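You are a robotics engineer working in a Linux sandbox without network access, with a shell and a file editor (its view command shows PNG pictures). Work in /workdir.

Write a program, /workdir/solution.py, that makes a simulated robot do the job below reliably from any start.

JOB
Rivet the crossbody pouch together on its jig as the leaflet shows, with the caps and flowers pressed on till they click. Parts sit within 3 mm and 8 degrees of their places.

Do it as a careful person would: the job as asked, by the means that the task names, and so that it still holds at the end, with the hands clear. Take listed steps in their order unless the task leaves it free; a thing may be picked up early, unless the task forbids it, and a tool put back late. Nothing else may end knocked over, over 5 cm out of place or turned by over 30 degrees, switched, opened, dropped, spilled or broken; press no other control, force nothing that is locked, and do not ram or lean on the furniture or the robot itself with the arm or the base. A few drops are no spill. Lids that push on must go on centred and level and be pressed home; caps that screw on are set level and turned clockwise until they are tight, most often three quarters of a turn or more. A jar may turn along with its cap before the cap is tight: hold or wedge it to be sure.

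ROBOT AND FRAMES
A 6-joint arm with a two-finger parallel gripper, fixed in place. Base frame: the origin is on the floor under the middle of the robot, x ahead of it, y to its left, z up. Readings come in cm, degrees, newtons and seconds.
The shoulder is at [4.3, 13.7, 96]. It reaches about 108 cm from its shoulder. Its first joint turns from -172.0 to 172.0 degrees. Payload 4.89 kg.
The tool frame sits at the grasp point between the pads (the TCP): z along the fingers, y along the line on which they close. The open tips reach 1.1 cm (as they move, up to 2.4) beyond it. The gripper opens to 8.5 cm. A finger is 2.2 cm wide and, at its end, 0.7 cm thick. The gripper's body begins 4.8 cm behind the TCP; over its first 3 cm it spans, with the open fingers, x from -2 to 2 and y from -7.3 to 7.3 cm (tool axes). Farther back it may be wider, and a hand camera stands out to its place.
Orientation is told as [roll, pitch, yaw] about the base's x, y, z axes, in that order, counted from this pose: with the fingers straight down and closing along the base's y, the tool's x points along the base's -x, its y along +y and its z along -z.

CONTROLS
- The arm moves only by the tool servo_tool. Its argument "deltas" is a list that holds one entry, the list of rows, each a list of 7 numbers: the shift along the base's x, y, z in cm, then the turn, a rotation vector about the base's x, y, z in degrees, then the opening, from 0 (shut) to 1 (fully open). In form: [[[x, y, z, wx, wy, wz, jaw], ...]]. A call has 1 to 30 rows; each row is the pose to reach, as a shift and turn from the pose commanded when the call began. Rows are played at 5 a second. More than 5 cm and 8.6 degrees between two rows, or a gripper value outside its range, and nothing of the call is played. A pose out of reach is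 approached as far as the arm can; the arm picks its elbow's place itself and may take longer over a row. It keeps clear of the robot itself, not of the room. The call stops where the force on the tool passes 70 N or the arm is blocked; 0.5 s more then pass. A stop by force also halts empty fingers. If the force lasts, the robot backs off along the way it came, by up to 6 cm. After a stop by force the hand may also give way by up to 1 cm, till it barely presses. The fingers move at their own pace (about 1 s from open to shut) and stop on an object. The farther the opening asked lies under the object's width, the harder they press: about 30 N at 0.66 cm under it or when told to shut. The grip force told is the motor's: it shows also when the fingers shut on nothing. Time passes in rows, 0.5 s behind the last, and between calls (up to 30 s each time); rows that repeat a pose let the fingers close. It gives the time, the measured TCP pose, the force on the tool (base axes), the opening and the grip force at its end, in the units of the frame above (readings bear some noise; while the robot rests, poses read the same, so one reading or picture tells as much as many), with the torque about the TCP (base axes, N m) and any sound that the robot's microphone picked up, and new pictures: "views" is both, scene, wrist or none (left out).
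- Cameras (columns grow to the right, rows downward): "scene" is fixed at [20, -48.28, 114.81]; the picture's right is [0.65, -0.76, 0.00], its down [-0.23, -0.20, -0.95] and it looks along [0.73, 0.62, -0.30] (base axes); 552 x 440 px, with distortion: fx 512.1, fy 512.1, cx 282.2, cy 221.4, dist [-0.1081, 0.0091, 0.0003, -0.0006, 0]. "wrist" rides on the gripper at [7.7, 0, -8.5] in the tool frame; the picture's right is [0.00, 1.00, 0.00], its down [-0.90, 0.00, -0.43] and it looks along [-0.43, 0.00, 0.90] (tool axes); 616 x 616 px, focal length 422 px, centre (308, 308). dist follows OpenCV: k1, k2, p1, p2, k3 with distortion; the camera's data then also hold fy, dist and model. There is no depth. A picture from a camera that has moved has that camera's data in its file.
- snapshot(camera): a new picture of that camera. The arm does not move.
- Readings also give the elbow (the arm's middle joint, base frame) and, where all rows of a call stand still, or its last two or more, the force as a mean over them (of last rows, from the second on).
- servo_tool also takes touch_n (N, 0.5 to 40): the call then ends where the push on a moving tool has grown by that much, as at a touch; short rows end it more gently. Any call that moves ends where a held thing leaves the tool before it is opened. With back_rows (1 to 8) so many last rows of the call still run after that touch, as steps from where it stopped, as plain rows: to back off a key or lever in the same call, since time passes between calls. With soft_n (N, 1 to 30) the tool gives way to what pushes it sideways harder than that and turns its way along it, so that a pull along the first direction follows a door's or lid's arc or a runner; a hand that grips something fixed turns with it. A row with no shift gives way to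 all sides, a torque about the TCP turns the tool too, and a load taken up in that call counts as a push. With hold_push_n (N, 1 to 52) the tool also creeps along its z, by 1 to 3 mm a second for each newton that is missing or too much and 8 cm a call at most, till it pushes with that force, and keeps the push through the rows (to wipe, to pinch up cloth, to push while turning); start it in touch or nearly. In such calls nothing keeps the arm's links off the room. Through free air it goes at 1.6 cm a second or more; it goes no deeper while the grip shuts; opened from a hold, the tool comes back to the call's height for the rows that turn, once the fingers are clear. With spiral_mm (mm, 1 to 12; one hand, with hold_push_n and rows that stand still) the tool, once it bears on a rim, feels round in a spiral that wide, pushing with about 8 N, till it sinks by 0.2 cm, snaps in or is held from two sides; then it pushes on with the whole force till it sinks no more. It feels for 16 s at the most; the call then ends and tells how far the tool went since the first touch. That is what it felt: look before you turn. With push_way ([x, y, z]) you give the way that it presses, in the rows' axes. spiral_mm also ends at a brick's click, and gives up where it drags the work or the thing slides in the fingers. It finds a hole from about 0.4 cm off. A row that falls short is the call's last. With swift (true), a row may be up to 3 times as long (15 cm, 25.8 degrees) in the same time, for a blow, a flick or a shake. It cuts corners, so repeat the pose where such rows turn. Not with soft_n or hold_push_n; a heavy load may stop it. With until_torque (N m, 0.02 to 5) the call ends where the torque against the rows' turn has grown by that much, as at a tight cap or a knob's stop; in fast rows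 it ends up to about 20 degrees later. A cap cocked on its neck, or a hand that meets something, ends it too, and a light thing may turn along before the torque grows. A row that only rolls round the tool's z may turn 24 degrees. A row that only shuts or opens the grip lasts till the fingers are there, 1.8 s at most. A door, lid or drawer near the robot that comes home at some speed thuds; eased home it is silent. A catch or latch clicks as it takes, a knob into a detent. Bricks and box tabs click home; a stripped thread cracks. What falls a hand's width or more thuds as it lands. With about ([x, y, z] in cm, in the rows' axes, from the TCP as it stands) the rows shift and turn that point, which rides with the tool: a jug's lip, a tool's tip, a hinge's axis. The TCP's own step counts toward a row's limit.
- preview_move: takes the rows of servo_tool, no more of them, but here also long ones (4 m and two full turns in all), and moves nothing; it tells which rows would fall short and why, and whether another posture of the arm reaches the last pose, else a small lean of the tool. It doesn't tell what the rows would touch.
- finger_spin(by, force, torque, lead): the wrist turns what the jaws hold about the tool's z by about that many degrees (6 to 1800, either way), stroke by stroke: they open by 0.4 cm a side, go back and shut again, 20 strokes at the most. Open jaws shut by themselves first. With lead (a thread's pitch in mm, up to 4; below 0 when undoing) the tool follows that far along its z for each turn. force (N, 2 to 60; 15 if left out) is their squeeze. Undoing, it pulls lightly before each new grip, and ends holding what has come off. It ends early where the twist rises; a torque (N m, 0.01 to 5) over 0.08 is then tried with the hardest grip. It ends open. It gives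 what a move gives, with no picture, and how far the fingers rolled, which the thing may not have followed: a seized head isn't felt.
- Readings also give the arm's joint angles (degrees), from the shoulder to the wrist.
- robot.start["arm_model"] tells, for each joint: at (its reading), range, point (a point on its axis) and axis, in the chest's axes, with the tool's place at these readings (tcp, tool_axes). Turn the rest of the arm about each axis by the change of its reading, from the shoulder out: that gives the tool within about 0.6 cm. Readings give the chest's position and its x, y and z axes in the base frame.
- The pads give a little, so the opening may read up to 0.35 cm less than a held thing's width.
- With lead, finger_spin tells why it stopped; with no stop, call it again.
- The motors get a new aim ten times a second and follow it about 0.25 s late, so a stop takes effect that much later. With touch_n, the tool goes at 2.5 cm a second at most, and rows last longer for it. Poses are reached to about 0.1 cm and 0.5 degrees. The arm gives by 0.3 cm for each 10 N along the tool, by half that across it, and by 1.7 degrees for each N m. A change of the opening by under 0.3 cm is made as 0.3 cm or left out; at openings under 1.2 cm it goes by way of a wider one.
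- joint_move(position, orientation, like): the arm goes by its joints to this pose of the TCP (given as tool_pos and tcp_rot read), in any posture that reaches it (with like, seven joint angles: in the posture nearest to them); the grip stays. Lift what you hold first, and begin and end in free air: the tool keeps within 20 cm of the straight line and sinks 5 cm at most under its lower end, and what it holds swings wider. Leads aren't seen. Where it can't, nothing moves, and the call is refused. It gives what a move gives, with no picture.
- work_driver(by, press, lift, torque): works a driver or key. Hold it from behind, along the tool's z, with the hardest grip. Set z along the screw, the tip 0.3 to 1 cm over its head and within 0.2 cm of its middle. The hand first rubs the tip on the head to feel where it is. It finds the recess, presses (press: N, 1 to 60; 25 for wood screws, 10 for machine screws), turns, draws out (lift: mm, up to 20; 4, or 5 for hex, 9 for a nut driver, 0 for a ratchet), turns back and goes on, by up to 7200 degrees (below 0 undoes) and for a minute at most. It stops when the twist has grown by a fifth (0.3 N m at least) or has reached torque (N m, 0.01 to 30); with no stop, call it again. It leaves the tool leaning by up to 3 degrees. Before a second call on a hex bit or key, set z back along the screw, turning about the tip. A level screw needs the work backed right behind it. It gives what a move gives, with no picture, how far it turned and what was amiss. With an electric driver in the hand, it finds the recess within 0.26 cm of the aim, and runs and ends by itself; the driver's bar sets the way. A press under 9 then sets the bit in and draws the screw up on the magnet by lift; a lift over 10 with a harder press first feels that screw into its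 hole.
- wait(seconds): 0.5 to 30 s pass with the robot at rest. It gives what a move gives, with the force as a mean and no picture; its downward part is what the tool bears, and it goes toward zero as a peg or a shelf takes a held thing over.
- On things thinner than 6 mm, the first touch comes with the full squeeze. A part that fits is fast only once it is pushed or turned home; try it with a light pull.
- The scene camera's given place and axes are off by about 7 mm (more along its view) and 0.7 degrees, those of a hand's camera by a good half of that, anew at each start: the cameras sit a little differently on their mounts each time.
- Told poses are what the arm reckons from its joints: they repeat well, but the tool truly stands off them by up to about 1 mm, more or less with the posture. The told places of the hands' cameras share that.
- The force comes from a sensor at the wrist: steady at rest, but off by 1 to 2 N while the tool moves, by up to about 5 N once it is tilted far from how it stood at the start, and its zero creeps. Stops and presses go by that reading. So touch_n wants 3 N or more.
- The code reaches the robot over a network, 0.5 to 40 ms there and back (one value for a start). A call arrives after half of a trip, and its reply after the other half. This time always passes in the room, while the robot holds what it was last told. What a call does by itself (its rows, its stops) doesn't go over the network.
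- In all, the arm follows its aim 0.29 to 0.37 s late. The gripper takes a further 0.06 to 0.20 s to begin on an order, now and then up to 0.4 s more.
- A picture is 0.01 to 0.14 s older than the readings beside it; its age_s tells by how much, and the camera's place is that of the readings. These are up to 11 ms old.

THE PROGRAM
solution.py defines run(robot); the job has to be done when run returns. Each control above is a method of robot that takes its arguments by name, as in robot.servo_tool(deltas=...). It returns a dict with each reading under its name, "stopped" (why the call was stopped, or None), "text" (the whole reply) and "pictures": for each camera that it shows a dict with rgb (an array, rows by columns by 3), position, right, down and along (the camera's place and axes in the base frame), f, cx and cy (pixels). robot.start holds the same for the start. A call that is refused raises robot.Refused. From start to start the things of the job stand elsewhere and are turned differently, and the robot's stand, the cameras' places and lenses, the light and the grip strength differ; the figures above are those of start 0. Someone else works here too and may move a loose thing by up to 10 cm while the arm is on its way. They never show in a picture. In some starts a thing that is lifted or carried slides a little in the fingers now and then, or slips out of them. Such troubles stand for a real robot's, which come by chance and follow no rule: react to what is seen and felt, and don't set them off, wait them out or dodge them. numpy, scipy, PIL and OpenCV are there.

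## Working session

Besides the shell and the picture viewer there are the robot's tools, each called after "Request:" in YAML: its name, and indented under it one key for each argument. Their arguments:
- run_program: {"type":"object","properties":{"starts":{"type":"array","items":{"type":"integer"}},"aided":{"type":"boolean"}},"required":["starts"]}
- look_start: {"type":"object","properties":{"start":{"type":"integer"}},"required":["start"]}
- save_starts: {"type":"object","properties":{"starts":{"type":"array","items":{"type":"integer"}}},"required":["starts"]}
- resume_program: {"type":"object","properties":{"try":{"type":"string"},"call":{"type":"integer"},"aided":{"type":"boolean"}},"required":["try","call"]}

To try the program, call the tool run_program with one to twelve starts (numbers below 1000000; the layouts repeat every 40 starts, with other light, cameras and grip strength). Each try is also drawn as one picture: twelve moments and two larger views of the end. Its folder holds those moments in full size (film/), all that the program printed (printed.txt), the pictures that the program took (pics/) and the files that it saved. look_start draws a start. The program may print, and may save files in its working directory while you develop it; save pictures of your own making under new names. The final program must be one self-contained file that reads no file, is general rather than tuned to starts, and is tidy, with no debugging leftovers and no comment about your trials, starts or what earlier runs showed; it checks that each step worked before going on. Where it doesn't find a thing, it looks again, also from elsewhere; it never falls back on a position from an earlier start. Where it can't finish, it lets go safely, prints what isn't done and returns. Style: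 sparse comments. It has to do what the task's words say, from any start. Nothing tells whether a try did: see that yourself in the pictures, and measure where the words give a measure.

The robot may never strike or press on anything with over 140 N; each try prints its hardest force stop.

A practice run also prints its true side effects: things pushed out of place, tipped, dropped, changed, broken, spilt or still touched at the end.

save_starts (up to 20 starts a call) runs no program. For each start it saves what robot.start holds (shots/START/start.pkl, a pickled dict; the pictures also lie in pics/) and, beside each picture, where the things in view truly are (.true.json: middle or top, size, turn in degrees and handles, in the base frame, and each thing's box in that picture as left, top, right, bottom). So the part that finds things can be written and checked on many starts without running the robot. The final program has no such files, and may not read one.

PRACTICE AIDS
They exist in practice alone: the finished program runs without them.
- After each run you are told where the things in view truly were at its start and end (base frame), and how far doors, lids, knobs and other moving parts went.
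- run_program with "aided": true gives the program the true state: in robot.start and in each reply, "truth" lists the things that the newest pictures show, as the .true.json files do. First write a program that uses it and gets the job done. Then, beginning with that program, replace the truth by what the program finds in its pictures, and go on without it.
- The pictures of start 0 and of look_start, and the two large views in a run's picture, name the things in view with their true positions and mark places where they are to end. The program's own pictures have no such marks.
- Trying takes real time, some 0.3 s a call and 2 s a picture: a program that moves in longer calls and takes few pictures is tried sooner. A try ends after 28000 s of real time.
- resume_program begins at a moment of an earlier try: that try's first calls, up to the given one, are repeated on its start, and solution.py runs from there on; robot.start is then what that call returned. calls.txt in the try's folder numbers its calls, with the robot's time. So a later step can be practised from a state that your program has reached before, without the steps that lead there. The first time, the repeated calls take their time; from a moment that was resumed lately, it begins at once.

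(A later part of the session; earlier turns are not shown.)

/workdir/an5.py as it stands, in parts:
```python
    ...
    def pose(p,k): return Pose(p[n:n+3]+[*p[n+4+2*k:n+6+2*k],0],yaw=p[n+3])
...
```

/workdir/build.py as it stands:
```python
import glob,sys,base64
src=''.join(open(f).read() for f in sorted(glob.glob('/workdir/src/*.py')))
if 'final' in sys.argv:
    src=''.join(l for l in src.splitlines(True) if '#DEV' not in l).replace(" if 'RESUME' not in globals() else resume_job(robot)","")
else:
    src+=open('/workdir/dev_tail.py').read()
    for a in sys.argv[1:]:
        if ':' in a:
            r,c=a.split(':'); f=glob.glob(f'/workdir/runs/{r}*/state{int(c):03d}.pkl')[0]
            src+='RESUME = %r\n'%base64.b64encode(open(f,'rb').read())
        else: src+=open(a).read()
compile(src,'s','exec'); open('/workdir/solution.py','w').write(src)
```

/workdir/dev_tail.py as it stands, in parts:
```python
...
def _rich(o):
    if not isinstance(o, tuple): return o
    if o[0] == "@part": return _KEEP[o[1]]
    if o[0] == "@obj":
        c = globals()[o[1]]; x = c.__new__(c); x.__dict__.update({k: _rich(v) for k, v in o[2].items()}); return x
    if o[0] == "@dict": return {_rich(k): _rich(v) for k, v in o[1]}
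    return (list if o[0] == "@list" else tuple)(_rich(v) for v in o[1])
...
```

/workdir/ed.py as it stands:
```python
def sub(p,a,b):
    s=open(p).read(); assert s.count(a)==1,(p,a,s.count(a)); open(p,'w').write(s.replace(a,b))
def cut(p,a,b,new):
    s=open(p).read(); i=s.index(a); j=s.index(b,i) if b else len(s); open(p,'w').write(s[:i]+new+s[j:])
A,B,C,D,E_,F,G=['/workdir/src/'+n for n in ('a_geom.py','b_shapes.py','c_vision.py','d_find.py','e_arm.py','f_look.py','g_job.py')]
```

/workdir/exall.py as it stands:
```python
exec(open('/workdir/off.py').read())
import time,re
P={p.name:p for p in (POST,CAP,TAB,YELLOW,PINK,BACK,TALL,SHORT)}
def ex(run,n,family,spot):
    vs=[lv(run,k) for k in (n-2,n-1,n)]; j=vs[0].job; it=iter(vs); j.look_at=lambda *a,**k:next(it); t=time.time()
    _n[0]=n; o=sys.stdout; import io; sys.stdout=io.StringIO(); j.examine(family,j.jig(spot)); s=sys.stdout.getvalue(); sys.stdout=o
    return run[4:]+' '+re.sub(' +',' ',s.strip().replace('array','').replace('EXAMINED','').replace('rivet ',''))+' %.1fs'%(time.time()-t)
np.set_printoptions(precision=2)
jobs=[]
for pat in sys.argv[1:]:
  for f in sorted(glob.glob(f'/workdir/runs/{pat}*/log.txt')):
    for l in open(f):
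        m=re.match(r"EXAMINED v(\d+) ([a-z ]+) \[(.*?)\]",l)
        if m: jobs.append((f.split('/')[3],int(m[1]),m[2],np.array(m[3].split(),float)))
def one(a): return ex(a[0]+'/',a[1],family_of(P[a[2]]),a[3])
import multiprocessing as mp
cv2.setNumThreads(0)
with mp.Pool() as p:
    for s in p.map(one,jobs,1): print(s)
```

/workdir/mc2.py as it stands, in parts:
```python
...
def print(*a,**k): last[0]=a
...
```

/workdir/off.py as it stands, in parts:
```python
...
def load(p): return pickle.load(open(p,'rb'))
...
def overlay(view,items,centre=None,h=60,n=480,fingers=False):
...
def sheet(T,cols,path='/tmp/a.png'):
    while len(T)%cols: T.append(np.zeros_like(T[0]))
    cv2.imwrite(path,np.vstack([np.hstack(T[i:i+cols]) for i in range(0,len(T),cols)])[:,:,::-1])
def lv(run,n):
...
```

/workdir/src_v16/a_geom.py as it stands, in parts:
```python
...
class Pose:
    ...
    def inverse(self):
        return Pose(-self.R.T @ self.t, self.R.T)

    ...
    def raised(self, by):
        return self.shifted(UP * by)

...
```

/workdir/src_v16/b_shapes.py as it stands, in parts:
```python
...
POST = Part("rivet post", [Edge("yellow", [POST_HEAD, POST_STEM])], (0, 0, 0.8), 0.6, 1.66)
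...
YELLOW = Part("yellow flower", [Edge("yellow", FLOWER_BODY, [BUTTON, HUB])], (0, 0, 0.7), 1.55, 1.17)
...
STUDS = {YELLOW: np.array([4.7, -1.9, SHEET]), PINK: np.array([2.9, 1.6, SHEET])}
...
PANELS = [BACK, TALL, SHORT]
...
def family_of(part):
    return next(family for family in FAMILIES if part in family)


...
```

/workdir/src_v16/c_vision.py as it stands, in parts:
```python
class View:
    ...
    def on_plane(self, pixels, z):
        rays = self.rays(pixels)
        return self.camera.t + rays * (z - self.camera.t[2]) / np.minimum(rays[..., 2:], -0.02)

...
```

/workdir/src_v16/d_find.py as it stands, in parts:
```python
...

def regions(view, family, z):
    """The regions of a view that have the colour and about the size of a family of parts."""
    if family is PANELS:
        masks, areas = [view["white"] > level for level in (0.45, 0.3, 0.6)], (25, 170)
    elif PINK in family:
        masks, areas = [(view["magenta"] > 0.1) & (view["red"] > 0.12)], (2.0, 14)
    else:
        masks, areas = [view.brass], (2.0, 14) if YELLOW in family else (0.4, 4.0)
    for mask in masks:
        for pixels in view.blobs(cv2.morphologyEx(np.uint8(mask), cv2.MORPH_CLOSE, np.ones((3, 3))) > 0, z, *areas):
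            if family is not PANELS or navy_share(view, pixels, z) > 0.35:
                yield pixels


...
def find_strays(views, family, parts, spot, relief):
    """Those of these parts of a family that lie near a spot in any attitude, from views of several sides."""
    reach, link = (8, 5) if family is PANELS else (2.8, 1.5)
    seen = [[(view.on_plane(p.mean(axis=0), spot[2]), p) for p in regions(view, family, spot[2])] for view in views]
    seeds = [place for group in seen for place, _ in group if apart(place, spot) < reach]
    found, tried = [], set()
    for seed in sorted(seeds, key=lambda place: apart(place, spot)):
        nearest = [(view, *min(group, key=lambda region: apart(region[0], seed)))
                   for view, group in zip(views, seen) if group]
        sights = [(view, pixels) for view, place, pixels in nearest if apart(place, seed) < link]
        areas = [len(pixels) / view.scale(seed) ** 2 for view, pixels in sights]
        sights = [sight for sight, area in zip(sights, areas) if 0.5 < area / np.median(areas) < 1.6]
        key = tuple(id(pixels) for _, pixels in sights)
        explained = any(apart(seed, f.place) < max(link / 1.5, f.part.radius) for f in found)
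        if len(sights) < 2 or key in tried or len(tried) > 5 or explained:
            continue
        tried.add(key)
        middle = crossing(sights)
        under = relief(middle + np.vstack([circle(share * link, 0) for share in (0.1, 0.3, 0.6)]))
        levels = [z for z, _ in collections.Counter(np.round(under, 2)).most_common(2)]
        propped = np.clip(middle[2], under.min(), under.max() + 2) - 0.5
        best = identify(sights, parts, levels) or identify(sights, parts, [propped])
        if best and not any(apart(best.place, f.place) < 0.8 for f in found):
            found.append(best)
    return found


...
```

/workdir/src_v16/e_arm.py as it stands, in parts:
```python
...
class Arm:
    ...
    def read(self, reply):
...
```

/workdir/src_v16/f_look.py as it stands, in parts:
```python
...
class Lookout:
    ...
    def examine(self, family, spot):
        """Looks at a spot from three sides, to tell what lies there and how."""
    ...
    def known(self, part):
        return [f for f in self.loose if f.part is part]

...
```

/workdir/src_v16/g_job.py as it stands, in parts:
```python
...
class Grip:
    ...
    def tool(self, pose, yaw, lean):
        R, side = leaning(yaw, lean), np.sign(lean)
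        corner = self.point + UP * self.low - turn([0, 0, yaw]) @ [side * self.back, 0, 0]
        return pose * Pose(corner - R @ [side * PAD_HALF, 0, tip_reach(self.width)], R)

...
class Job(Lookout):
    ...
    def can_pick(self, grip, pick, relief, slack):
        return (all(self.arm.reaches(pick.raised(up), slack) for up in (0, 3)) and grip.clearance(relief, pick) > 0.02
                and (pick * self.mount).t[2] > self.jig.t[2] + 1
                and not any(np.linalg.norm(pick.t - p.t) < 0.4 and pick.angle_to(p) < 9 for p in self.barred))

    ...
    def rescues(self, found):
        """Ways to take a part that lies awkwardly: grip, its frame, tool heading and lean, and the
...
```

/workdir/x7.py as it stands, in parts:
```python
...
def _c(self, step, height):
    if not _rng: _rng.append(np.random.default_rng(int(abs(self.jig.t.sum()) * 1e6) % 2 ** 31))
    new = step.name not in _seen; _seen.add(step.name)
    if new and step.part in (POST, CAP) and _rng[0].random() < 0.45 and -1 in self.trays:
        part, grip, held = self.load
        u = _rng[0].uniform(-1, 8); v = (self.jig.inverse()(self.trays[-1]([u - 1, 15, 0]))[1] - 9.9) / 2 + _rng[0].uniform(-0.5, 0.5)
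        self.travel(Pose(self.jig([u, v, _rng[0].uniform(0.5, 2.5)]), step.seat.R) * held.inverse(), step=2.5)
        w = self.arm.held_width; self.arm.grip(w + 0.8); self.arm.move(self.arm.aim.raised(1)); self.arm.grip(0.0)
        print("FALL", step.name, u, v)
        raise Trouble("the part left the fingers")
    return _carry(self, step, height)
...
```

View /tmp/a.png

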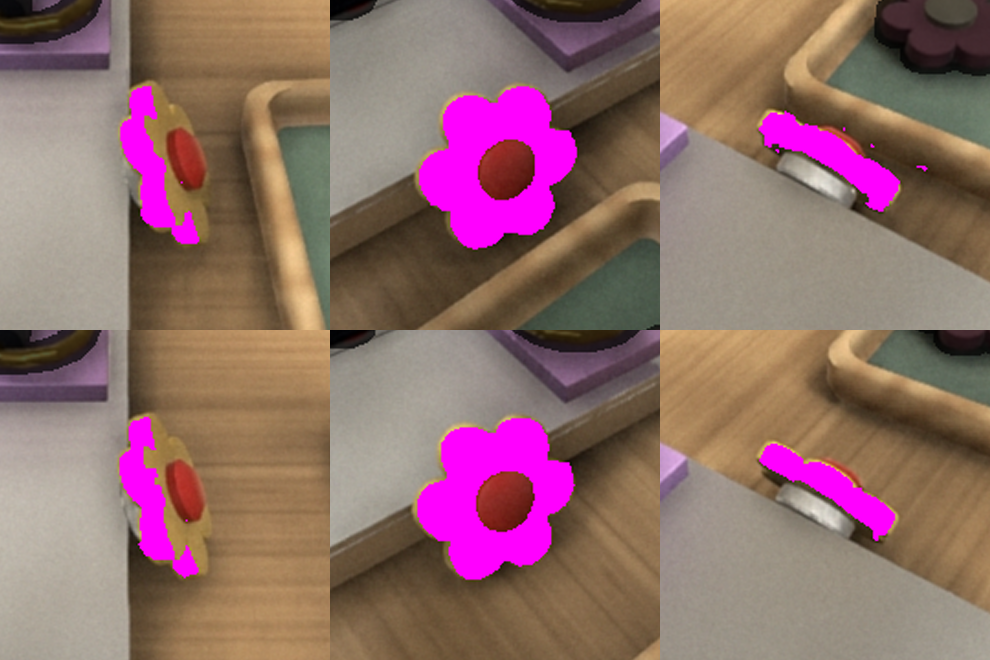

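```bash
cd /workdir && sed -i 's/        if m: jobs.append/        if m and (not __import__("os").environ.get("ONLY") or __import__("os").environ["ONLY"] in m[2]): jobs.append/' exall.py && (time ONLY=flower python exall.py 04 05 > /tmp/before.txt 2>&1) 2>&1 | grep real; python - <<'E'
from ed import *
sub(D,'''def regions(view, family, z):
    """The regions of a view that have the colour and about the size of a family of parts."""
''','''def regions(view, family, z, edge_on=False):
    """The regions of a view that have the colour and about the size of a family of parts."""
    petals = (1.0 if edge_on else 2.0, 14)
''')
sub(D,'''(view["red"] > 0.12)], (2.0, 14)''','''(view["red"] > 0.12)], petals''')
sub(D,'''[view.brass], (2.0, 14) if YELLOW''','''[view.brass], petals if YELLOW''')
sub(D,'''    reach, link = (8, 5) if family is PANELS else (2.8, 1.5)
    seen = [[(view.on_plane(p.mean(axis=0), spot[2]), p) for p in regions(view, family, spot[2])] for view in views]
''','''    flower = family[0] in STUDS
    reach, link = (8, 5) if family is PANELS else (2.8, 2.2 if flower else 1.5)
    seen = [[(view.on_plane(p.mean(axis=0), spot[2]), p) for p in regions(view, family, spot[2], edge_on=True)]
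            for view in views]
''')
sub(D,'''if 0.5 < area / np.median(areas) < 1.6]''','''if flower or 0.5 < area / np.median(areas) < 1.6]''')
E
(time ONLY=flower python exall.py 04 05 > /tmp/after.txt 2>&1) 2>&1 | grep real; wc -l /tmp/before.txt; paste -d'\n' /tmp/before.txt /tmp/after.txt | awk 'NR%2{a=$0;next}{x=a;y=$0;sub(/ [0-9.]+s$/,"",x);sub(/ [0-9.]+s$/,"",y); if(x!=y){print a; print $0; print ""}}' | cut -c1-170
```

```text
real	8m9.091s
Still running in the background as job /tmp/bash_jobs.1000/bf0cce0ec79f (pid 13457).
```

```bash
cat /tmp/bash_jobs.1000/bf0cce0ec79f/stdout /tmp/bash_jobs.1000/bf0cce0ec79f/stderr; nproc
```

```text
real	8m9.091s
real	9m43.204s
130 /tmp/before.txt
start137/  v137 pink flower [ 6.74 -0.62 1.19] [('pink flower', ([ 5.82, -0.67, 1.63]), 31, 35, 2.47)] 7.1s
start137/  v137 pink flower [ 6.74 -0.62 1.19] [('pink flower', ([ 5.82, -0.67, 1.62]), 30, -22, 2.43)] 20.8s

start137/  v141 pink flower [ 6.17 -0.25 1.19] [('pink flower', ([ 5.57, -0.65, 1.46]), 41, 15, 2.32)] 7.1s
start137/  v141 pink flower [ 6.17 -0.25 1.19] [('pink flower', ([ 5.57, -0.65, 1.45]), 41, -90, 2.34)] 11.3s

start137/  v146 pink flower [ 6.18 -0.28 1.19] [('pink flower', ([ 5.55, -0.64, 1.47]), 41, -35, 2.43)] 7.5s
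start137/  v146 pink flower [ 6.18 -0.28 1.19] [('pink flower', ([ 5.55, -0.65, 1.46]), 41, -89, 2.41)] 9.9s

start138/  v152 yellow flower [ 9.29 -14.9 -0.38] [('yellow flower', ([ 9. , -14.79, -0.4 ]), 33, 123, 2.22)] 16.0s
start138/  v152 yellow flower [ 9.29 -14.9 -0.38] [('yellow flower', ([ 9. , -14.8 , -0.41]), 33, -1, 2.13)] 20.4s

start140/  v13 yellow flower [ 10.12 -23.38 -0.18] [('yellow flower', ([ 10.1 , -23.28, -0.9 ]), 0, 0, 2.57)] 10.7s
start140/  v13 yellow flower [ 10.12 -23.38 -0.18] [('yellow flower', ([ 10.09, -23.28, -0.89]), 0, 0, 2.59)] 20.7s

start568/  v113 yellow flower [ 4.35 -16.18 -0.18] [('yellow flower', ([ 4.43, -16.18, -0.82]), 0, 1, 2.0)] 10.9s
start568/  v113 yellow flower [ 4.35 -16.18 -0.18] [('yellow flower', ([ 4.42, -16.17, -0.9 ]), 1, -59, 2.31)] 21.9s

start623/  v148 yellow flower [ 10.35 -10.07 -0.88] [] 0.1s
start623/  v148 yellow flower [ 10.35 -10.07 -0.88] [('yellow flower', ([ 9.52, -10.22, -0.28]), 61, 59, 2.06)] 21.3s

start623/  v165 yellow flower [ 10.31 -10.08 -0.88] [('yellow flower', ([ 9.51, -10.3 , -0.23]), 58, 61, 2.14)] 14.0s
start623/  v165 yellow flower [ 10.31 -10.08 -0.88] [('yellow flower', ([ 9.52, -10.22, -0.29]), 61, 60, 2.06)] 22.9s

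start623/  v175 yellow flower [10.36 -9.98 -0.88] [] 0.1s
start623/  v175 yellow flower [10.36 -9.98 -0.88] [('yellow flower', ([ 9.49, -10.21, -0.31]), 61, 152, 2.09)] 21.0s

start623/  v192 yellow flower [10.37 -9.94 -0.88] [] 0.1s
start623/  v192 yellow flower [10.37 -9.94 -0.88] [('yellow flower', ([ 9.51, -10.23, -0.32]), 61, 6, 2.09)] 23.3s

2
```

```bash
cd /workdir && cat > /tmp/q4.py <<'E'
exec(open('/workdir/off.py').read())
st=_rich(load('/workdir/runs/059_start623/state389.pkl')['state'])
for n,spot in ((148,(10.35,-10.07,-.88)),(175,(10.36,-9.98,-.88))):
    vs=[lv('059_start623/',k) for k in (n-2,n-1,n)]; j=vs[0].job; it=iter(vs); j.look_at=lambda *a,**k:next(it)
    j.arm=st['arm']; j.tried=collections.Counter()
    j.examine(family_of(YELLOW),j.jig(spot))
    f=j.known(YELLOW)[0]; j.loose.remove(f)
    relief=j.relief(j.things); k=0
    for grip,frame,yaw,lean,flip in j.rescues(f):
        for up in (0,.15,.3):
            pick=grip.tool(frame,yaw,lean).raised(up); k+=1
            if j.can_pick(grip,pick,relief,0.1): print('  can',grip.width,grip.back,round(grip.short,2),up,yaw,lean,flip, grip.gape)
    print(k,'ways', j.jig.inverse()(f.pose(f.part.solid))[:,2].min())
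E
python /tmp/q4.py | awk 'NR<14 || /ways|EXAM/'
```

```text
EXAMINED v0 yellow flower [ 10.35 -10.07  -0.88] [('yellow flower', array([  9.525, -10.224,  -0.28 ]), 61, 59, 2.06)]
1488 ways -1.4415016231394446
EXAMINED v0 yellow flower [10.36 -9.98 -0.88] [('yellow flower', array([  9.494, -10.211,  -0.305]), 61, 152, 2.09)]
  can 3.1 1.5 0.0 0 0 18.0 0 4.1
  can 3.1 1.5 0.0 0.15 0 18.0 0 4.1
  can 3.1 1.5 0.0 0.3 0 18.0 0 4.1
  can 3.1 1.5 0.0 0 0 18.0 0 3.5
  can 3.1 1.5 0.0 0.15 0 18.0 0 3.5
  can 3.1 1.5 0.0 0.3 0 18.0 0 3.5
  can 3.1 1.85 0.0 0 0 18.0 0 4.1
  can 3.1 1.85 0.0 0.15 0 18.0 0 4.1
  can 3.1 1.85 0.0 0.3 0 18.0 0 4.1
  can 3.1 1.85 0.0 0 0 18.0 0 3.5
1488 ways -1.4613393093734715
```

```bash
cd /workdir && sed 's/step.part in (POST, CAP) and _rng\[0\].random() < 0.45/step.part in (POST, CAP, *STUDS) and _rng[0].random() < (0.9 if step.part in STUDS else 0.25)/; s/self.arm.grip(w + 0.8)/self.arm.grip(w + (1.5 if step.part in STUDS else 0.8))/; s/uniform(-0.5, 0.5)/uniform(-0.5, 1.0)/' x7.py > x10.py && cat x10.py && python build.py x10.py
```

```text
# practice only: let posts and caps fall into the gap beside the jig, to test the recovery
_seen, _rng, _carry = set(), [], Job.carry
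def _c(self, step, height):
    if not _rng: _rng.append(np.random.default_rng(int(abs(self.jig.t.sum()) * 1e6) % 2 ** 31))
    new = step.name not in _seen; _seen.add(step.name)
    if new and step.part in (POST, CAP, *STUDS) and _rng[0].random() < (0.9 if step.part in STUDS else 0.25) and -1 in self.trays:
        part, grip, held = self.load
        u = _rng[0].uniform(-1, 8); v = (self.jig.inverse()(self.trays[-1]([u - 1, 15, 0]))[1] - 9.9) / 2 + _rng[0].uniform(-0.5, 1.0)
        self.travel(Pose(self.jig([u, v, _rng[0].uniform(0.5, 2.5)]), step.seat.R) * held.inverse(), step=2.5)
        w = self.arm.held_width; self.arm.grip(w + (1.5 if step.part in STUDS else 0.8)); self.arm.move(self.arm.aim.raised(1)); self.arm.grip(0.0)
        print("FALL", step.name, u, v)
        raise Trouble("the part left the fingers")
    return _carry(self, step, height)
Job.carry = _c
```

Request:
run_program:
  starts: [663,674,685,696,707]

```text
start 663: the program ran to its end; ended at 986 s after 387 calls; force stops 0; side effects: none; picture: runs/060_start663/film.png
truly, at the start (base frame, cm): rivet post middle [78.6, 4.9, 76.3], turned -87.0 degrees; rivet post middle [78.9, 0.7, 76.3], turned -87.0 degrees; rivet post middle [79.1, -3.5, 76.3], turned -87.0 degrees; rivet post middle [82.8, 5.1, 76.3], turned -87.0 degrees; rivet post middle [83.1, 0.9, 76.3], turned -87.0 degrees; rivet post middle [83.3, -3.2, 76.3], turned -87.0 degrees; back panel middle [85.6, 55.9, 76.2], turned -90.0 degrees; tall pocket middle [85.3, 41.9, 76.2], turned -90.0 degrees; short pocket middle [91.5, -13.7, 76.2], turned -87.0 degrees; strap tab middle [80.6, -10.4, 76.0], turned -87.0 degrees; strap tab middle [81.0, -17.4, 76.0], turned -87.0 degrees; rivet cap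 middle [87.0, 5.4, 76.0], turned -87.0 degrees; rivet cap middle [87.3, 1.2, 76.0], turned -87.0 degrees; rivet cap middle [87.5, -3.0, 76.0], turned -87.0 degrees; rivet cap middle [91.2, 5.6, 76.0], turned -87.0 degrees; rivet cap middle [91.5, 1.4, 76.0], turned -87.0 degrees
truly, at the end (base frame, cm): rivet post middle [98.8, 25.9, 77.0], turned -86.0 degrees; rivet post middle [94.8, 25.9, 77.0], turned -86.0 degrees; rivet post middle [79.9, 3.8, 76.3], turned -64.0 degrees; rivet post middle [95.2, 17.8, 76.7], turned -146.0 degrees; rivet post middle [98.8, 17.1, 77.0], turned -86.0 degrees; rivet post middle [95.4, 16.8, 76.7], turned -103.0 degrees; back panel middle [85.6, 55.9, 76.2], turned -90.0 degrees; tall pocket middle [85.3, 41.9, 76.2], turned -90.0 degrees; short pocket middle [91.5, -13.7, 76.2], turned -87.0 degrees; strap tab middle [80.6, -10.4, 76.0], turned -87.0 degrees; strap tab middle [81.0, -17.4, 76.0], turned -87.0 degrees; rivet cap middle [87.0, 5.4, 76.0], turned -87.0 degrees; felt flower middle [95.0, 5.1, 76.1], turned -87.0 degrees; felt flower middle [95.3, -0.9, 76.1], turned -87.0 degrees; rivet jig middle [94.0, 21.5, 76.1], turned -90.0 degrees; crossbody pouch leaflet middle [118.5, 21.5, 88.3], turned -90.0 degrees
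truly, parts that move: sewing pedal turns from 0 (shut) to 11 (open) degrees: -0 at the start, -0 to -0 on the way, -0 at the end
Not done: post 4, post 5, post 6, back panel, tall pocket, short pocket, left tab, right tab, cap 1, cap 2, cap 3, cap 4, cap 5, cap 6, yellow flower, pink flower (the post 4 would not go into its place).

start 674: the program ran to its end; ended at 772 s after 335 calls; force stops 0; side effects: none; picture: runs/060_start674/film.png
truly, at the start (base frame, cm): rivet post middle [80.0, 4.8, 76.3], turned -94.0 degrees; rivet post middle [79.7, 0.6, 76.3], turned -94.0 degrees; rivet post middle [79.4, -3.6, 76.3], turned -94.0 degrees; rivet post middle [84.2, 4.5, 76.3], turned -94.0 degrees; rivet post middle [83.9, 0.3, 76.3], turned -94.0 degrees; rivet post middle [83.6, -3.9, 76.3], turned -94.0 degrees; back panel middle [87.2, 55.5, 76.2], turned -92.0 degrees; tall pocket middle [86.4, 41.5, 76.2], turned -92.0 degrees; short pocket middle [90.4, -15.2, 76.2], turned -94.0 degrees; strap tab middle [80.0, -10.6, 76.0], turned -94.0 degrees; strap tab middle [79.5, -17.6, 76.0], turned -94.0 degrees; rivet cap middle [88.4, 4.2, 76.0], turned -94.0 degrees; rivet cap middle [88.1, 0.1, 76.0], turned -94.0 degrees; rivet cap middle [87.8, -4.1, 76.0], turned -94.0 degrees; rivet cap middle [92.5, 4.0, 76.0], turned -94.0 degrees; rivet cap middle [92.3, -0.2, 76.0], turned -94.0 degrees
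truly, at the end (base frame, cm): back panel middle [94.1, 21.5, 77.1], turned -90.0 degrees; tall pocket middle [92.1, 21.5, 77.3], turned -90.0 degrees; short pocket middle [90.0, 21.5, 77.6], turned -90.0 degrees; strap tab middle [98.7, 28.0, 77.5], turned 91.0 degrees; strap tab middle [98.8, 14.9, 77.5], turned -90.0 degrees; rivet cap middle [98.8, 17.1, 77.7], turned -95.0 degrees; rivet cap middle [94.8, 17.1, 77.7], turned -159.0 degrees; rivet cap middle [85.3, 25.9, 77.7], turned -95.0 degrees; rivet cap middle [98.8, 25.9, 77.7], turned 157.0 degrees; rivet cap middle [94.8, 25.9, 77.7], turned -21.0 degrees; rivet cap middle [85.3, 17.1, 77.7], turned -95.0 degrees; felt flower middle [88.1, 23.1, 77.8], turned -90.0 degrees; felt flower middle [89.9, 19.6, 77.8], turned 31.0 degrees; rivet jig middle [94.0, 21.5, 76.1], turned -90.0 degrees; crossbody pouch leaflet middle [118.5, 21.5, 88.3], turned -90.0 degrees; panel tray middle [87.0, 48.5, 75.6], turned -92.0 degrees
Done: the pouch is riveted together.

start 685: the program ran to its end; ended at 815 s after 349 calls; force stops 0; side effects: none; picture: runs/060_start685/film.png
truly, at the start (base frame, cm): rivet post middle [75.2, 4.3, 76.3], turned -90.0 degrees; rivet post middle [75.2, 0.1, 76.3], turned -90.0 degrees; rivet post middle [75.2, -4.1, 76.3], turned -90.0 degrees; rivet post middle [79.4, 4.3, 76.3], turned -90.0 degrees; rivet post middle [79.4, 0.1, 76.3], turned -90.0 degrees; rivet post middle [79.4, -4.1, 76.3], turned -90.0 degrees; back panel middle [82.6, 58.9, 76.2], turned -88.0 degrees; tall pocket middle [82.6, 44.9, 76.2], turned -88.0 degrees; short pocket middle [86.9, -15.0, 76.2], turned -90.0 degrees; strap tab middle [76.2, -11.1, 76.0], turned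 -90.0 degrees; strap tab middle [76.2, -18.1, 76.0], turned -90.0 degrees; rivet cap middle [83.6, 4.3, 76.0], turned -90.0 degrees; rivet cap middle [83.6, 0.1, 76.0], turned -90.0 degrees; rivet cap middle [83.6, -4.1, 76.0], turned -90.0 degrees; rivet cap middle [87.8, 4.3, 76.0], turned -90.0 degrees; rivet cap middle [87.8, 0.1, 76.0], turned -90.0 degrees
truly, at the end (base frame, cm): back panel middle [88.9, 21.4, 77.1], turned -90.0 degrees; tall pocket middle [87.0, 21.4, 77.3], turned -90.0 degrees; short pocket middle [85.0, 21.5, 77.6], turned -90.0 degrees; strap tab middle [93.8, 27.9, 77.5], turned 90.0 degrees; strap tab middle [93.8, 14.9, 77.5], turned -92.0 degrees; rivet cap middle [93.8, 17.1, 77.7], turned -90.0 degrees; rivet cap middle [89.8, 17.1, 77.7], turned -4.0 degrees; rivet cap middle [80.3, 25.9, 77.7], turned 179.0 degrees; rivet cap middle [93.8, 25.9, 77.7], turned 0.0 degrees; rivet cap middle [89.8, 25.9, 77.7], turned -90.0 degrees; rivet cap middle [80.3, 17.1, 77.7], turned -92.0 degrees; felt flower middle [83.1, 23.1, 77.8], turned 31.0 degrees; felt flower middle [84.9, 19.6, 77.8], turned 31.0 degrees; rivet jig middle [89.0, 21.5, 76.1], turned -90.0 degrees; crossbody pouch leaflet middle [113.5, 21.5, 88.3], turned -90.0 degrees; rivet tray middle [83.0, -7.5, 75.6], turned -90.0 degrees
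Done: the pouch is riveted together.

start 696: the program ran to its end; ended at 790 s after 335 calls; force stops 0; side effects: none; picture: runs/060_start696/film.png
truly, at the start (base frame, cm): rivet post middle [74.9, -0.8, 76.3], turned -91.0 degrees; rivet post middle [74.8, -5.0, 76.3], turned -91.0 degrees; rivet post middle [74.7, -9.2, 76.3], turned -91.0 degrees; rivet post middle [79.1, -0.9, 76.3], turned -91.0 degrees; rivet post middle [79.0, -5.1, 76.3], turned -91.0 degrees; rivet post middle [78.9, -9.3, 76.3], turned -91.0 degrees; back panel middle [82.2, 50.9, 76.2], turned -91.0 degrees; tall pocket middle [81.6, 37.0, 76.2], turned -91.0 degrees; short pocket middle [86.3, -20.3, 76.2], turned -91.0 degrees; strap tab middle [75.7, -16.3, 76.0], turned -91.0 degrees; strap tab middle [75.5, -23.3, 76.0], turned -91.0 degrees; rivet cap middle [83.3, -1.0, 76.0], turned -91.0 degrees; rivet cap middle [83.2, -5.2, 76.0], turned -91.0 degrees; rivet cap middle [83.1, -9.4, 76.0], turned -91.0 degrees; rivet cap middle [87.5, -1.1, 76.0], turned -91.0 degrees; rivet cap middle [87.4, -5.3, 76.0], turned -91.0 degrees
truly, at the end (base frame, cm): back panel middle [89.0, 16.5, 77.1], turned -90.0 degrees; tall pocket middle [87.1, 16.5, 77.3], turned -90.0 degrees; short pocket middle [85.1, 16.4, 77.6], turned -90.0 degrees; strap tab middle [93.8, 23.0, 77.5], turned 89.0 degrees; strap tab middle [93.9, 9.9, 77.5], turned -91.0 degrees; rivet cap middle [89.8, 20.9, 77.7], turned -66.0 degrees; rivet cap middle [89.8, 12.1, 77.7], turned 175.0 degrees; rivet cap middle [80.3, 20.9, 77.7], turned -91.0 degrees; rivet cap middle [93.8, 20.9, 77.7], turned -91.0 degrees; rivet cap middle [93.8, 12.1, 77.7], turned -91.0 degrees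; rivet cap middle [80.3, 12.1, 77.7], turned -92.0 degrees; felt flower middle [83.2, 18.1, 77.8], turned -31.0 degrees; felt flower middle [85.0, 14.5, 77.8], turned -30.0 degrees; rivet jig middle [89.0, 16.5, 76.1], turned -90.0 degrees; crossbody pouch leaflet middle [113.5, 16.5, 88.3], turned -90.0 degrees; panel tray middle [82.1, 44.0, 75.6], turned -91.0 degrees
Done: the pouch is riveted together.

start 707: the program ran to its end; ended at 538 s after 249 calls; force stops 0; side effects: none; picture: runs/060_start707/film.png
truly, at the start (base frame, cm): rivet post middle [65.2, -0.7, 76.3], turned -90.0 degrees; rivet post middle [65.2, -4.9, 76.3], turned -90.0 degrees; rivet post middle [65.2, -9.1, 76.3], turned -90.0 degrees; rivet post middle [69.4, -0.7, 76.3], turned -90.0 degrees; rivet post middle [69.4, -4.9, 76.3], turned -90.0 degrees; rivet post middle [69.4, -9.1, 76.3], turned -90.0 degrees; back panel middle [73.0, 52.5, 76.2], turned -90.0 degrees; tall pocket middle [72.6, 38.5, 76.2], turned -90.0 degrees; short pocket middle [76.9, -20.0, 76.2], turned -90.0 degrees; strap tab middle [66.2, -16.1, 76.0], turned -90.0 degrees; strap tab middle [66.2, -23.1, 76.0], turned -90.0 degrees; rivet cap middle [73.6, -0.7, 76.0], turned -90.0 degrees; rivet cap middle [73.6, -4.9, 76.0], turned -90.0 degrees; rivet cap middle [73.6, -9.1, 76.0], turned -90.0 degrees; rivet cap middle [77.8, -0.7, 76.0], turned -90.0 degrees; rivet cap middle [77.8, -4.9, 76.0], turned -90.0 degrees
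truly, at the end (base frame, cm): back panel middle [79.0, 16.5, 77.1], turned -90.0 degrees; tall pocket middle [77.1, 16.6, 77.3], turned -90.0 degrees; short pocket middle [75.1, 16.6, 77.6], turned -90.0 degrees; strap tab middle [83.8, 23.0, 77.5], turned 90.0 degrees; strap tab middle [83.8, 9.9, 77.5], turned -91.0 degrees; rivet cap middle [83.8, 12.1, 77.7], turned -90.0 degrees; rivet cap middle [79.8, 12.1, 77.7], turned -90.0 degrees; rivet cap middle [70.3, 20.9, 77.7], turned -90.0 degrees; rivet cap middle [83.8, 20.9, 77.7], turned -90.0 degrees; rivet cap middle [79.8, 20.9, 77.7], turned -90.0 degrees; rivet cap middle [70.3, 12.1, 77.7], turned -90.0 degrees; felt flower middle [73.2, 18.2, 77.8], turned 31.0 degrees; felt flower middle [74.9, 14.7, 77.8], turned -88.0 degrees; rivet jig middle [79.0, 16.5, 76.1], turned -90.0 degrees; crossbody pouch leaflet middle [103.5, 16.5, 88.3], turned -90.0 degrees; panel tray middle [73.0, 45.5, 75.6], turned -90.0 degrees
Done: the pouch is riveted together.
```

```bash
cd /workdir && cp final_v14.py solution.py && grep -vE "^(   !|Post)" runs/060_start663/log.txt | sed -n 20,125p | cut -c1-170
```

```text
EXAMINED v23 rivet post [  6.28 -11.87  -0.58] [('rivet post', array([  6.12, -11.75,  -1.4 ]), 0, 0, 2.41)]
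== step 0 call 31 t 93.6
plan rivet post 0.9 46.0 0 -91 0.25
close v24 rivet post [91.27  9.78 74.84] d [-0.01  0.02 -0.  ] [-0.  0.  0.] [0.4] [94]
plan rivet post 0.9 46.0 0 -91 0.25
grip rivet post 0.48 22.4 [-0.03 -0.06  0.02] [ 0.83 -1.54  0.13] 28.0
TROUBLE post 1 the part left the fingers v24 [11.03  1.82  5.19] 0.0
note v25 [] odd [('rivet post', 9.7, -3.8)]
EXAMINED v28 rivet post [ 9.72 -3.84  0.5 ] [('rivet post', array([10.01, -3.38,  0.61]), 116, -99, 2.01)]
== step 0 call 41 t 125.5
NOGRIP rivet post [ 9.83 -4.08  0.26] 115.93543457947594
note v29 [('rca', 5.9, -15.8)] odd [('rivet post', 9.6, -4.0)]
EXAMINED v32 rivet post [ 9.65 -4.05  0.5 ] [('rivet post', array([ 9.99, -3.38,  0.64]), 117, -118, 2.06)]
EXAMINED v35 rivet post [  5.94 -15.83  -0.43] [('rivet cap', array([  6.08, -15.85,  -0.93]), 0, 0, 2.52)]
== step 0 call 48 t 155.2
plan rivet post 0.9 18.0 0 -1 0.26
close v36 rivet post [78.6   4.91 75.36] d [-0.14  0.02  0.  ] [-0. -0.  0.] [1.] [83]
plan rivet post 0.9 18.0 0 -1 0.26
grip rivet post 0.48 22.4 [-0.09  0.01  0.01] [-0.54 -0.77  0.2 ] 97.2
hand v37 rivet post [98.71 25.82 76.97] d [-0.06 -0.   -0.  ] [ 0.02 -0.02  0.  ] [0.94] [32]
  twist 0.0037418594826021945 0.8110312393149617
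mark v37 socket ring [98.78 25.91 76.24] d [-0.03  0.06 -0.  ] [-0.  0.  0.] [1. 1.] [62 49]
  probe [0. 0. 0.] [-0.02  0.01  0.51] [-0.03  0.02  0.02] [ 0.02 -0.12  0.  ] [-0.3 -0.9  2.7]
after v38 rivet post [98.84 25.92 75.94] d [ 0.03  0.01 -0.  ] [ 0.23 -2.12 -0.  ] [1.] [85]
== step 1 call 57 t 177.6
plan rivet post 0.9 18.0 0 -1 0.44
close v39 rivet post [83.06  0.96 75.36] d [-0.08  0.05  0.  ] [ 0. -0. -0.] [1.] [83]
plan rivet post 0.9 18.0 0 -1 0.44
grip rivet post 0.48 22.3 [ 0.01  0.03 -0.03] [-0.63 -0.93  0.23] 88.3
hand v40 rivet post [98.71 17.1  76.89] d [-0.05  0.01 -0.  ] [ 0.02 -0.12  0.01] [1.] [34]
  twist 0.004999100888539942 0.8592485592496707
mark v40 socket ring [98.77 17.13 76.24] d [ 0.04  0.09 -0.  ] [ 0. -0. -0.] [1. 1.] [60 47]
  probe [0. 0. 0.] [-0.01 -0.01  0.48] [ 0.01 -0.02  0.07] [ 0.01 -0.12  0.01] [-0.3 -0.8  2.2]
after v41 rivet post [98.85 17.12 75.94] d [ 0.06 -0.01 -0.  ] [ 0.26 -1.57 -0.  ] [1.] [86]
== step 2 call 68 t 199.8
plan rivet post 0.9 18.0 0 -1 0.44
close v42 rivet post [78.87  0.73 75.36] d [-0.08  0.03  0.  ] [ 0. -0.  0.] [1.] [84]
plan rivet post 0.9 18.0 0 -1 0.44
grip rivet post 0.48 22.1 [-0.05 -0.01 -0.04] [-0.78 -0.68  0.3 ] 96.8
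hand v43 rivet post [94.73 25.93 76.93] d [-0.07 -0.01 -0.  ] [-0.    0.09 -0.  ] [0.94] [31]
  twist -0.0049175379340056224 0.8421197633413018
mark v43 socket ring [94.74 25.9  76.24] d [-0.06  0.01 -0.  ] [ 0.  0. -0.] [1. 1.] [61 50]
  probe [0. 0. 0.] [-0.    0.02  0.54] [0.01 0.01 0.03] [-0.   -0.01 -0.  ] [-0.3 -0.9  2.3]
after v44 rivet post [94.84 25.91 75.94] d [ 0.06  0.02 -0.  ] [ 0.04 -2.32 -0.  ] [0.9] [86]
== step 3 call 77 t 218.7
plan rivet post 0.9 18.0 0 -1 0.44
close v45 rivet post [83.3  -3.21 75.36] d [-0.06  0.07  0.  ] [-0. -0.  0.] [1.] [83]
plan rivet post 0.9 18.0 0 -1 0.44
grip rivet post 0.48 22.2 [-0.03  0.   -0.  ] [-1.01 -1.18  0.31] 87.8
hand v46 rivet post [94.63 17.12 76.91] d [-0.11  0.04 -0.01] [ 0.03 -0.03  0.01] [0.42] [36]
  twist 0.005994470512519001 0.30318262975953997
TROUBLE post 4 the rivet post is not held as it should be v46 [ 9.3  -4.4   3.73] 0.48
note v47 [('rpo', -5.1, -17.8)] odd []
note v48 [] odd [('rivet post', 10.8, -41.6)]
EXAMINED v51 rivet post [ -5.09 -17.84  -0.08] [('rivet post', array([ -5.21, -17.82,  -0.87]), 0, 0, 2.71)]
after v52 rivet post [98.87 25.91 75.94] d [ 0.04  0.05 -0.  ] [ 0.96 -2.34 -0.  ] [1.] [66]
after v52 rivet post [98.79 17.05 75.94] d [ 0.05  0.02 -0.  ] [-0.86 -0.99  0.  ] [1.] [68]
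after v52 rivet post [94.84 25.95 75.94] d [-0.01  0.05 -0.  ] [ 0.8 -3.   0. ] [1.] [71]
== step 3 call 92 t 256.4
plan rivet post 0.9 18.0 0 -1 0.45
close v53 rivet post [79.86  3.79 75.37] d [-0.03 -0.    0.  ] [-0. -0. -0.] [1.] [83]
plan rivet post 0.9 18.0 0 -1 0.45
grip rivet post 0.48 22.0 [0.03 0.   0.02] [-0.51 -0.68  0.32] 94.7
hand v54 rivet post [94.64 17.17 76.96] d [-0.09  0.05 -0.  ] [ 0.03 -0.01 -0.01] [0.38] [39]
  twist -0.0058701250865738075 0.31170811738964027
TROUBLE post 4 the rivet post is not held as it should be v54 [ 9.34 -4.38  3.8 ] 0.48
note v55 [('rpo', -5.1, -17.8)] odd []
note v56 [] odd [('rivet post', 10.7, -41.7)]
EXAMINED v59 rivet post [ -5.08 -17.82  -0.08] [('rivet post', array([ -5.16, -17.8 ,  -0.9 ]), 0, 0, 2.79)]
after v60 rivet post [98.84 25.9  75.94] d [ 0.02  0.04 -0.  ] [ 0.86 -1.59 -0.  ] [1.] [67]
after v60 rivet post [98.78 17.05 75.94] d [ 0.04  0.01 -0.  ] [-0.97 -1.31 -0.  ] [1.] [68]
after v60 rivet post [94.82 25.94 75.94] d [-0.02  0.05 -0.  ] [ 0.84 -2.67  0.  ] [1.] [71]
== step 3 call 107 t 293.8
plan rivet post 0.9 18.0 0 -1 0.42
close v61 rivet post [79.92  3.79 75.35] d [-0.02 -0.02  0.  ] [-0. -0. -0.] [0.98] [83]
plan rivet post 0.9 18.0 0 -1 0.42
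grip rivet post 0.48 23.1 [0.   0.02 0.06] [-0.66 -0.44  0.14] 94.5
hand v62 rivet post [94.59 17.09 76.95] d [-0.15  0.05 -0.01] [ 0.03 -0.05 -0.01] [0.32] [41]
  twist -0.008787407971510675 0.22622259151840574
TROUBLE post 4 the rivet post is not held as it should be v62 [ 9.33 -4.45  3.83] 0.48
note v63 [('rpo', -5.2, -17.8)] odd []
note v64 [] odd [('rivet post', 10.9, -41.7)]
EXAMINED v67 rivet post [ -5.16 -17.8   -0.08] [('rivet post', array([ -5.25, -17.79,  -0.9 ]), 0, 0, 2.66)]
after v68 rivet post [98.9  25.93 75.94] d [ 0.07  0.07 -0.  ] [ 0.38 -2.54 -0.  ] [1.] [65]
after v68 rivet post [98.82 17.06 75.94] d [ 0.09  0.03 -0.  ] [-0.87 -1.16 -0.  ] [1.] [68]
after v68 rivet post [94.86 25.96 75.94] d [ 0.02  0.07 -0.  ] [ 0.79 -2.94  0.  ] [1.] [71]
== step 3 call 122 t 331.5
plan rivet post 0.9 18.0 0 -1 0.42
close v69 rivet post [79.84  3.82 75.34] d [-0.02 -0.    0.  ] [-0. -0.  0.] [1.] [84]
plan rivet post 0.9 18.0 0 -1 0.42
grip rivet post 0.48 22.3 [0.03 0.01 0.02] [-1.04 -0.76 -0.01] 94.6
TROUBLE post 4 the part left the fingers v69 [ -2.54 -12.06   5.36] 0.0
note v70 [('rpo', -5.2, -17.8)] odd []
note v71 [] odd []
EXAMINED v74 rivet post [ -5.16 -17.77  -0.08] [('rivet post', array([ -5.25, -17.78,  -0.87]), 0, 0, 2.76)]
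after v75 rivet post [98.87 25.91 75.94] d [ 0.04  0.05 -0.  ] [ 0.5  -2.46  0.  ] [1.] [66]
after v75 rivet post [98.8  17.05 75.94] d [ 0.06  0.02 -0.  ] [-0.87 -1.25  0.  ] [1.] [68]
after v75 rivet post [94.84 25.95 75.94] d [-0.01  0.05 -0.  ] [ 0.69 -3.33  0.  ] [1.] [72]
== step 3 call 134 t 362.1
plan rivet post 0.9 18.0 0 -1 0.44
close v76 rivet post [79.83  3.82 75.37] d [-0.02 -0.02  0.  ] [-0. -0. -0.] [1.] [84]
plan rivet post 0.9 18.0 0 -1 0.45
grip rivet post 0.48 21.2 [-0.01  0.05  0.04] [-0.8  -0.89  0.35] 94.7
hand v77 rivet post [94.65 17.12 76.93] d [-0.14  0.06 -0.01] [ 0.04 -0.04  0.01] [0.2] [40]
  twist 0.006680954799577421 0.18678471283795198
TROUBLE post 4 the rivet post is not held as it should be v77 [ 9.37 -4.42  3.8 ] 0.48
```

```bash
cd /workdir && cat > /tmp/q5.py <<'E'
exec(open('/workdir/off.py').read())
T=[]
st=_rich(load('/workdir/runs/060_start663/state041.pkl')['state'])
f=[f for f in st['loose'] if f.examined and f.part is POST][0]
for n in (26,27,28):
    v=lv('060_start663/',n)
    T.append(overlay(v,[(POST.edges,f.pose)],f.place,50,330))
sheet(T,3)
j=Job.__new__(Job); j.__dict__.update(st); j.tried=collections.Counter(); j.loose.remove(f)
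relief=j.relief(j.things); k=0
for grip,frame,yaw,lean,flip in j.rescues(f):
    for up in (0,.15,.3):
        pick=grip.tool(frame,yaw,lean).raised(up); k+=1
        if j.can_pick(grip,pick,relief,0.1): print('  can',grip.width,grip.back,round(grip.short,2),up,yaw,lean,flip, grip.gape)
print(k,'ways', j.jig.inverse()(f.pose(f.part.solid))[:,2].min())
E
python /tmp/q5.py | awk 'NR<30 || /ways|EXAM/'
```

```text
  can 1.18 0.0 0.0 0.3 180 -52 97 2.3
  can 1.8 0.35 0.46 0.3 -90 18.0 0 2.8
  can 1.8 0.35 0.46 0.3 -90 18.0 0 2.2
  can 1.8 0.7 0.58 0.3 -90 18.0 0 2.8
  can 1.8 0.7 0.58 0.3 -90 18.0 0 2.2
  can 1.2 0.35 0.0 0.3 0 18.0 0 2.2
  can 1.2 0.35 0.0 0.3 0 18.0 0 1.6
  can 1.2 0.7 0.0 0.3 0 18.0 0 2.2
  can 1.2 0.7 0.0 0.3 0 18.0 0 1.6
  can 1.2 1.1 0.0 0.3 0 18.0 0 2.2
  can 1.2 1.1 0.0 0.3 0 18.0 0 1.6
  can 1.2 1.85 0.14 0.3 0 18.0 0 1.6
  can 1.7 0.35 0.5 0.3 -105 18.0 0 2.7
  can 1.7 0.35 0.5 0.3 -105 18.0 0 2.1
  can 1.7 0.7 0.62 0.3 -105 18.0 0 2.7
  can 1.7 0.7 0.62 0.3 -105 18.0 0 2.1
  can 1.7 0.35 0.5 0.3 -75 18.0 0 2.7
  can 1.7 0.35 0.5 0.3 -75 18.0 0 2.1
  can 1.7 0.7 0.62 0.3 -75 18.0 0 2.7
  can 1.7 0.7 0.62 0.3 -75 18.0 0 2.1
  can 1.2 0.35 0.0 0.3 -15 18.0 0 2.2
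  can 1.2 0.35 0.0 0.3 -15 18.0 0 1.6
  can 1.2 0.7 0.0 0.3 -15 18.0 0 1.6
  can 1.2 1.1 0.0 0.3 -15 18.0 0 1.6
  can 1.2 1.5 0.13 0.3 -15 18.0 0 2.2
  can 1.2 1.5 0.13 0.3 -15 18.0 0 1.6
  can 1.2 1.85 0.24 0.3 -15 18.0 0 2.2
  can 1.2 1.85 0.24 0.3 -15 18.0 0 1.6
  can 1.2 0.35 0.0 0.3 15 18.0 0 2.2
3009 ways -0.2445491650469478
```

View /tmp/a.png

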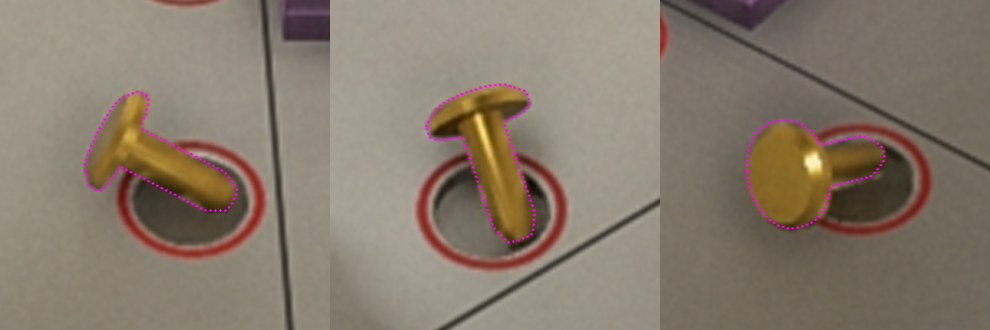

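```bash
cd /workdir && grep -n "POST\b\|HEAD\|STEM" src/b_shapes.py; sed -n 28,62p src/b_shapes.py; sed -n 118,172p src/b_shapes.py; grep -n "over_jig" src/*.py
```

```text
67:POST_HEAD = lathe([(0.45, 0.0), (0.605, 0.13), (0.605, 0.24)])
68:POST_STEM = lathe([(0.247, 0.23), (0.247, 1.45), (0.147, 1.66)])
69:POST = Part("rivet post", [Edge("yellow", [POST_HEAD, POST_STEM])], (0, 0, 0.8), 0.6, 1.66)
118:FAMILIES = (PANELS, [PINK], [YELLOW], [POST, CAP, TAB])
class Edge:
    """An outline across which a colour measure drops. With through, it is seen through a hole."""

    def __init__(self, measure, pieces, cover=(), through=False):
        self.measure, self.pieces, self.cover, self.through = measure, list(pieces), list(cover), through


class Part:
    def __init__(self, name, edges, centre, radius, height):
        self.name, self.edges = name, edges
        self.centre, self.radius, self.height = np.array(centre, float), radius, height
        self.pieces = self.proud = [piece for edge in edges for piece in edge.pieces]
        self.solid = np.vstack([piece for edge in edges for piece in edge.pieces + edge.cover])
        self.holes = np.zeros((1, 3))
        self.middle = self.centre

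    def squashed(self, ratio, yaw):
        """The part turned by yaw, and then squashed along y."""
        shape = turn([0, 0, yaw]).T * [1, ratio, 1]
        edges = [Edge(e.measure, [p @ shape for p in e.pieces], [p @ shape for p in e.cover]) for e in self.edges]
        return Part(self.name, edges, self.centre, self.radius, self.height)


SOCKETS = [np.array([u, v, 0.0]) for u in (13.5, 9.5, 0.0) for v in (4.4, -4.4)]
SOCKET_DEPTH = 0.3
RING_RADIUS = 0.78
SHEET = 0.23
CAP_SEAT = 0.77
MAT_UNDER_JIG = 0.88
TABLE_UNDER_JIG = 1.38
REST_CENTRE = np.array([13.5, 7.6, 0.5])
JIG_SOLIDS = [box((-2.8, 20.2), (-9.9, 9.9), (0,))] + [solid * [1, side, 1] for side in (1, -1) for solid in (
    box((11.8, 15.2), (5.35, 9.85), (0.5,)), box((11.8, 15.2), (5.35, 6.3), (0.85,)))]
MAT_SIZE = (20.35, 28.4)
TRAY_SOLIDS = [box((-11, 11), (-15, 15), (0,))] + [solid * [side, side, 1] for side in (1, -1) for solid in (
FAMILIES = (PANELS, [PINK], [YELLOW], [POST, CAP, TAB])


def family_of(part):
    return next(family for family in FAMILIES if part in family)


FULL_OPENING = 8.5
PAD_HALF = 1.1


def tip_reach(opening):
    """How far the fingertips stand beyond the tool's centre point."""
    return float(np.sqrt(5.7 ** 2 - (opening / 2 - 0.65) ** 2) - 3.3)


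def finger_shapes(opening):
    y, z = opening / 2, tip_reach(opening)
    pad = box((-PAD_HALF, PAD_HALF), (y, y + 0.65), (z - 3.8, z))
    back = np.vstack([box((-0.8, 0.8), (y + 0.3, y + 1.35), (z - 0.55,)),
                      box((-0.8, 0.8), (y + 0.3, y + 1.7), (z - 3.8,))])
    links = np.vstack([box((-1.3, 1.3), (y + 0.1, y + 1.6), (z - 3.8,)), box((-0.8, 0.8), (y + 3.4,), (z - 3.8,)),
                       box((-2.0, 2.0), (0.3, 7.3), (-6.5,))])
    return [piece * [1, side, 1] for piece in (pad, back, links) for side in (1, -1)]


@functools.lru_cache(None)
def finger_points(opening):
    """Points spread over the edges and faces of the fingers."""
    return np.vstack([np.linspace(a, b, count) for piece, count in zip(finger_shapes(opening), (25, 25, 9, 9, 9, 9))
                      for a, b in itertools.combinations(piece, 2)])


class Relief:
    """A height map of the bench round the jig."""

    def __init__(self, jig, solids):
        self.corner = jig.t[:2] - (40, 80)
        heights = np.full((1600, 800), jig.t[2] - TABLE_UNDER_JIG, np.float32)
        for solid in sorted(solids + [jig(s) for s in JIG_SOLIDS], key=lambda s: s[:, 2].max()):
            cv2.fillConvexPoly(heights, cv2.convexHull(self.cells(solid)), float(solid[:, 2].max()))
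        self.heights = cv2.dilate(heights, np.ones((3, 3)))

    def cells(self, points):
        return np.int32(np.clip(np.round((points[..., :2] - self.corner) * 10), 0, (799, 1599)))

    def __call__(self, points):
        cells = self.cells(points)
        return self.heights[cells[..., 1], cells[..., 0]]

    def clearance(self, tool, *openings):
        points = tool(np.vstack([finger_points(opening) for opening in openings]))
        return float(np.min(points[:, 2] - self(points)))


src/g_job.py:128:        if not plan or part is BACK and self.over_jig(found):
src/g_job.py:152:    def over_jig(self, found):
src/g_job.py:552:                if self.unsure and not any(self.over_jig(f) for f in self.loose):
```

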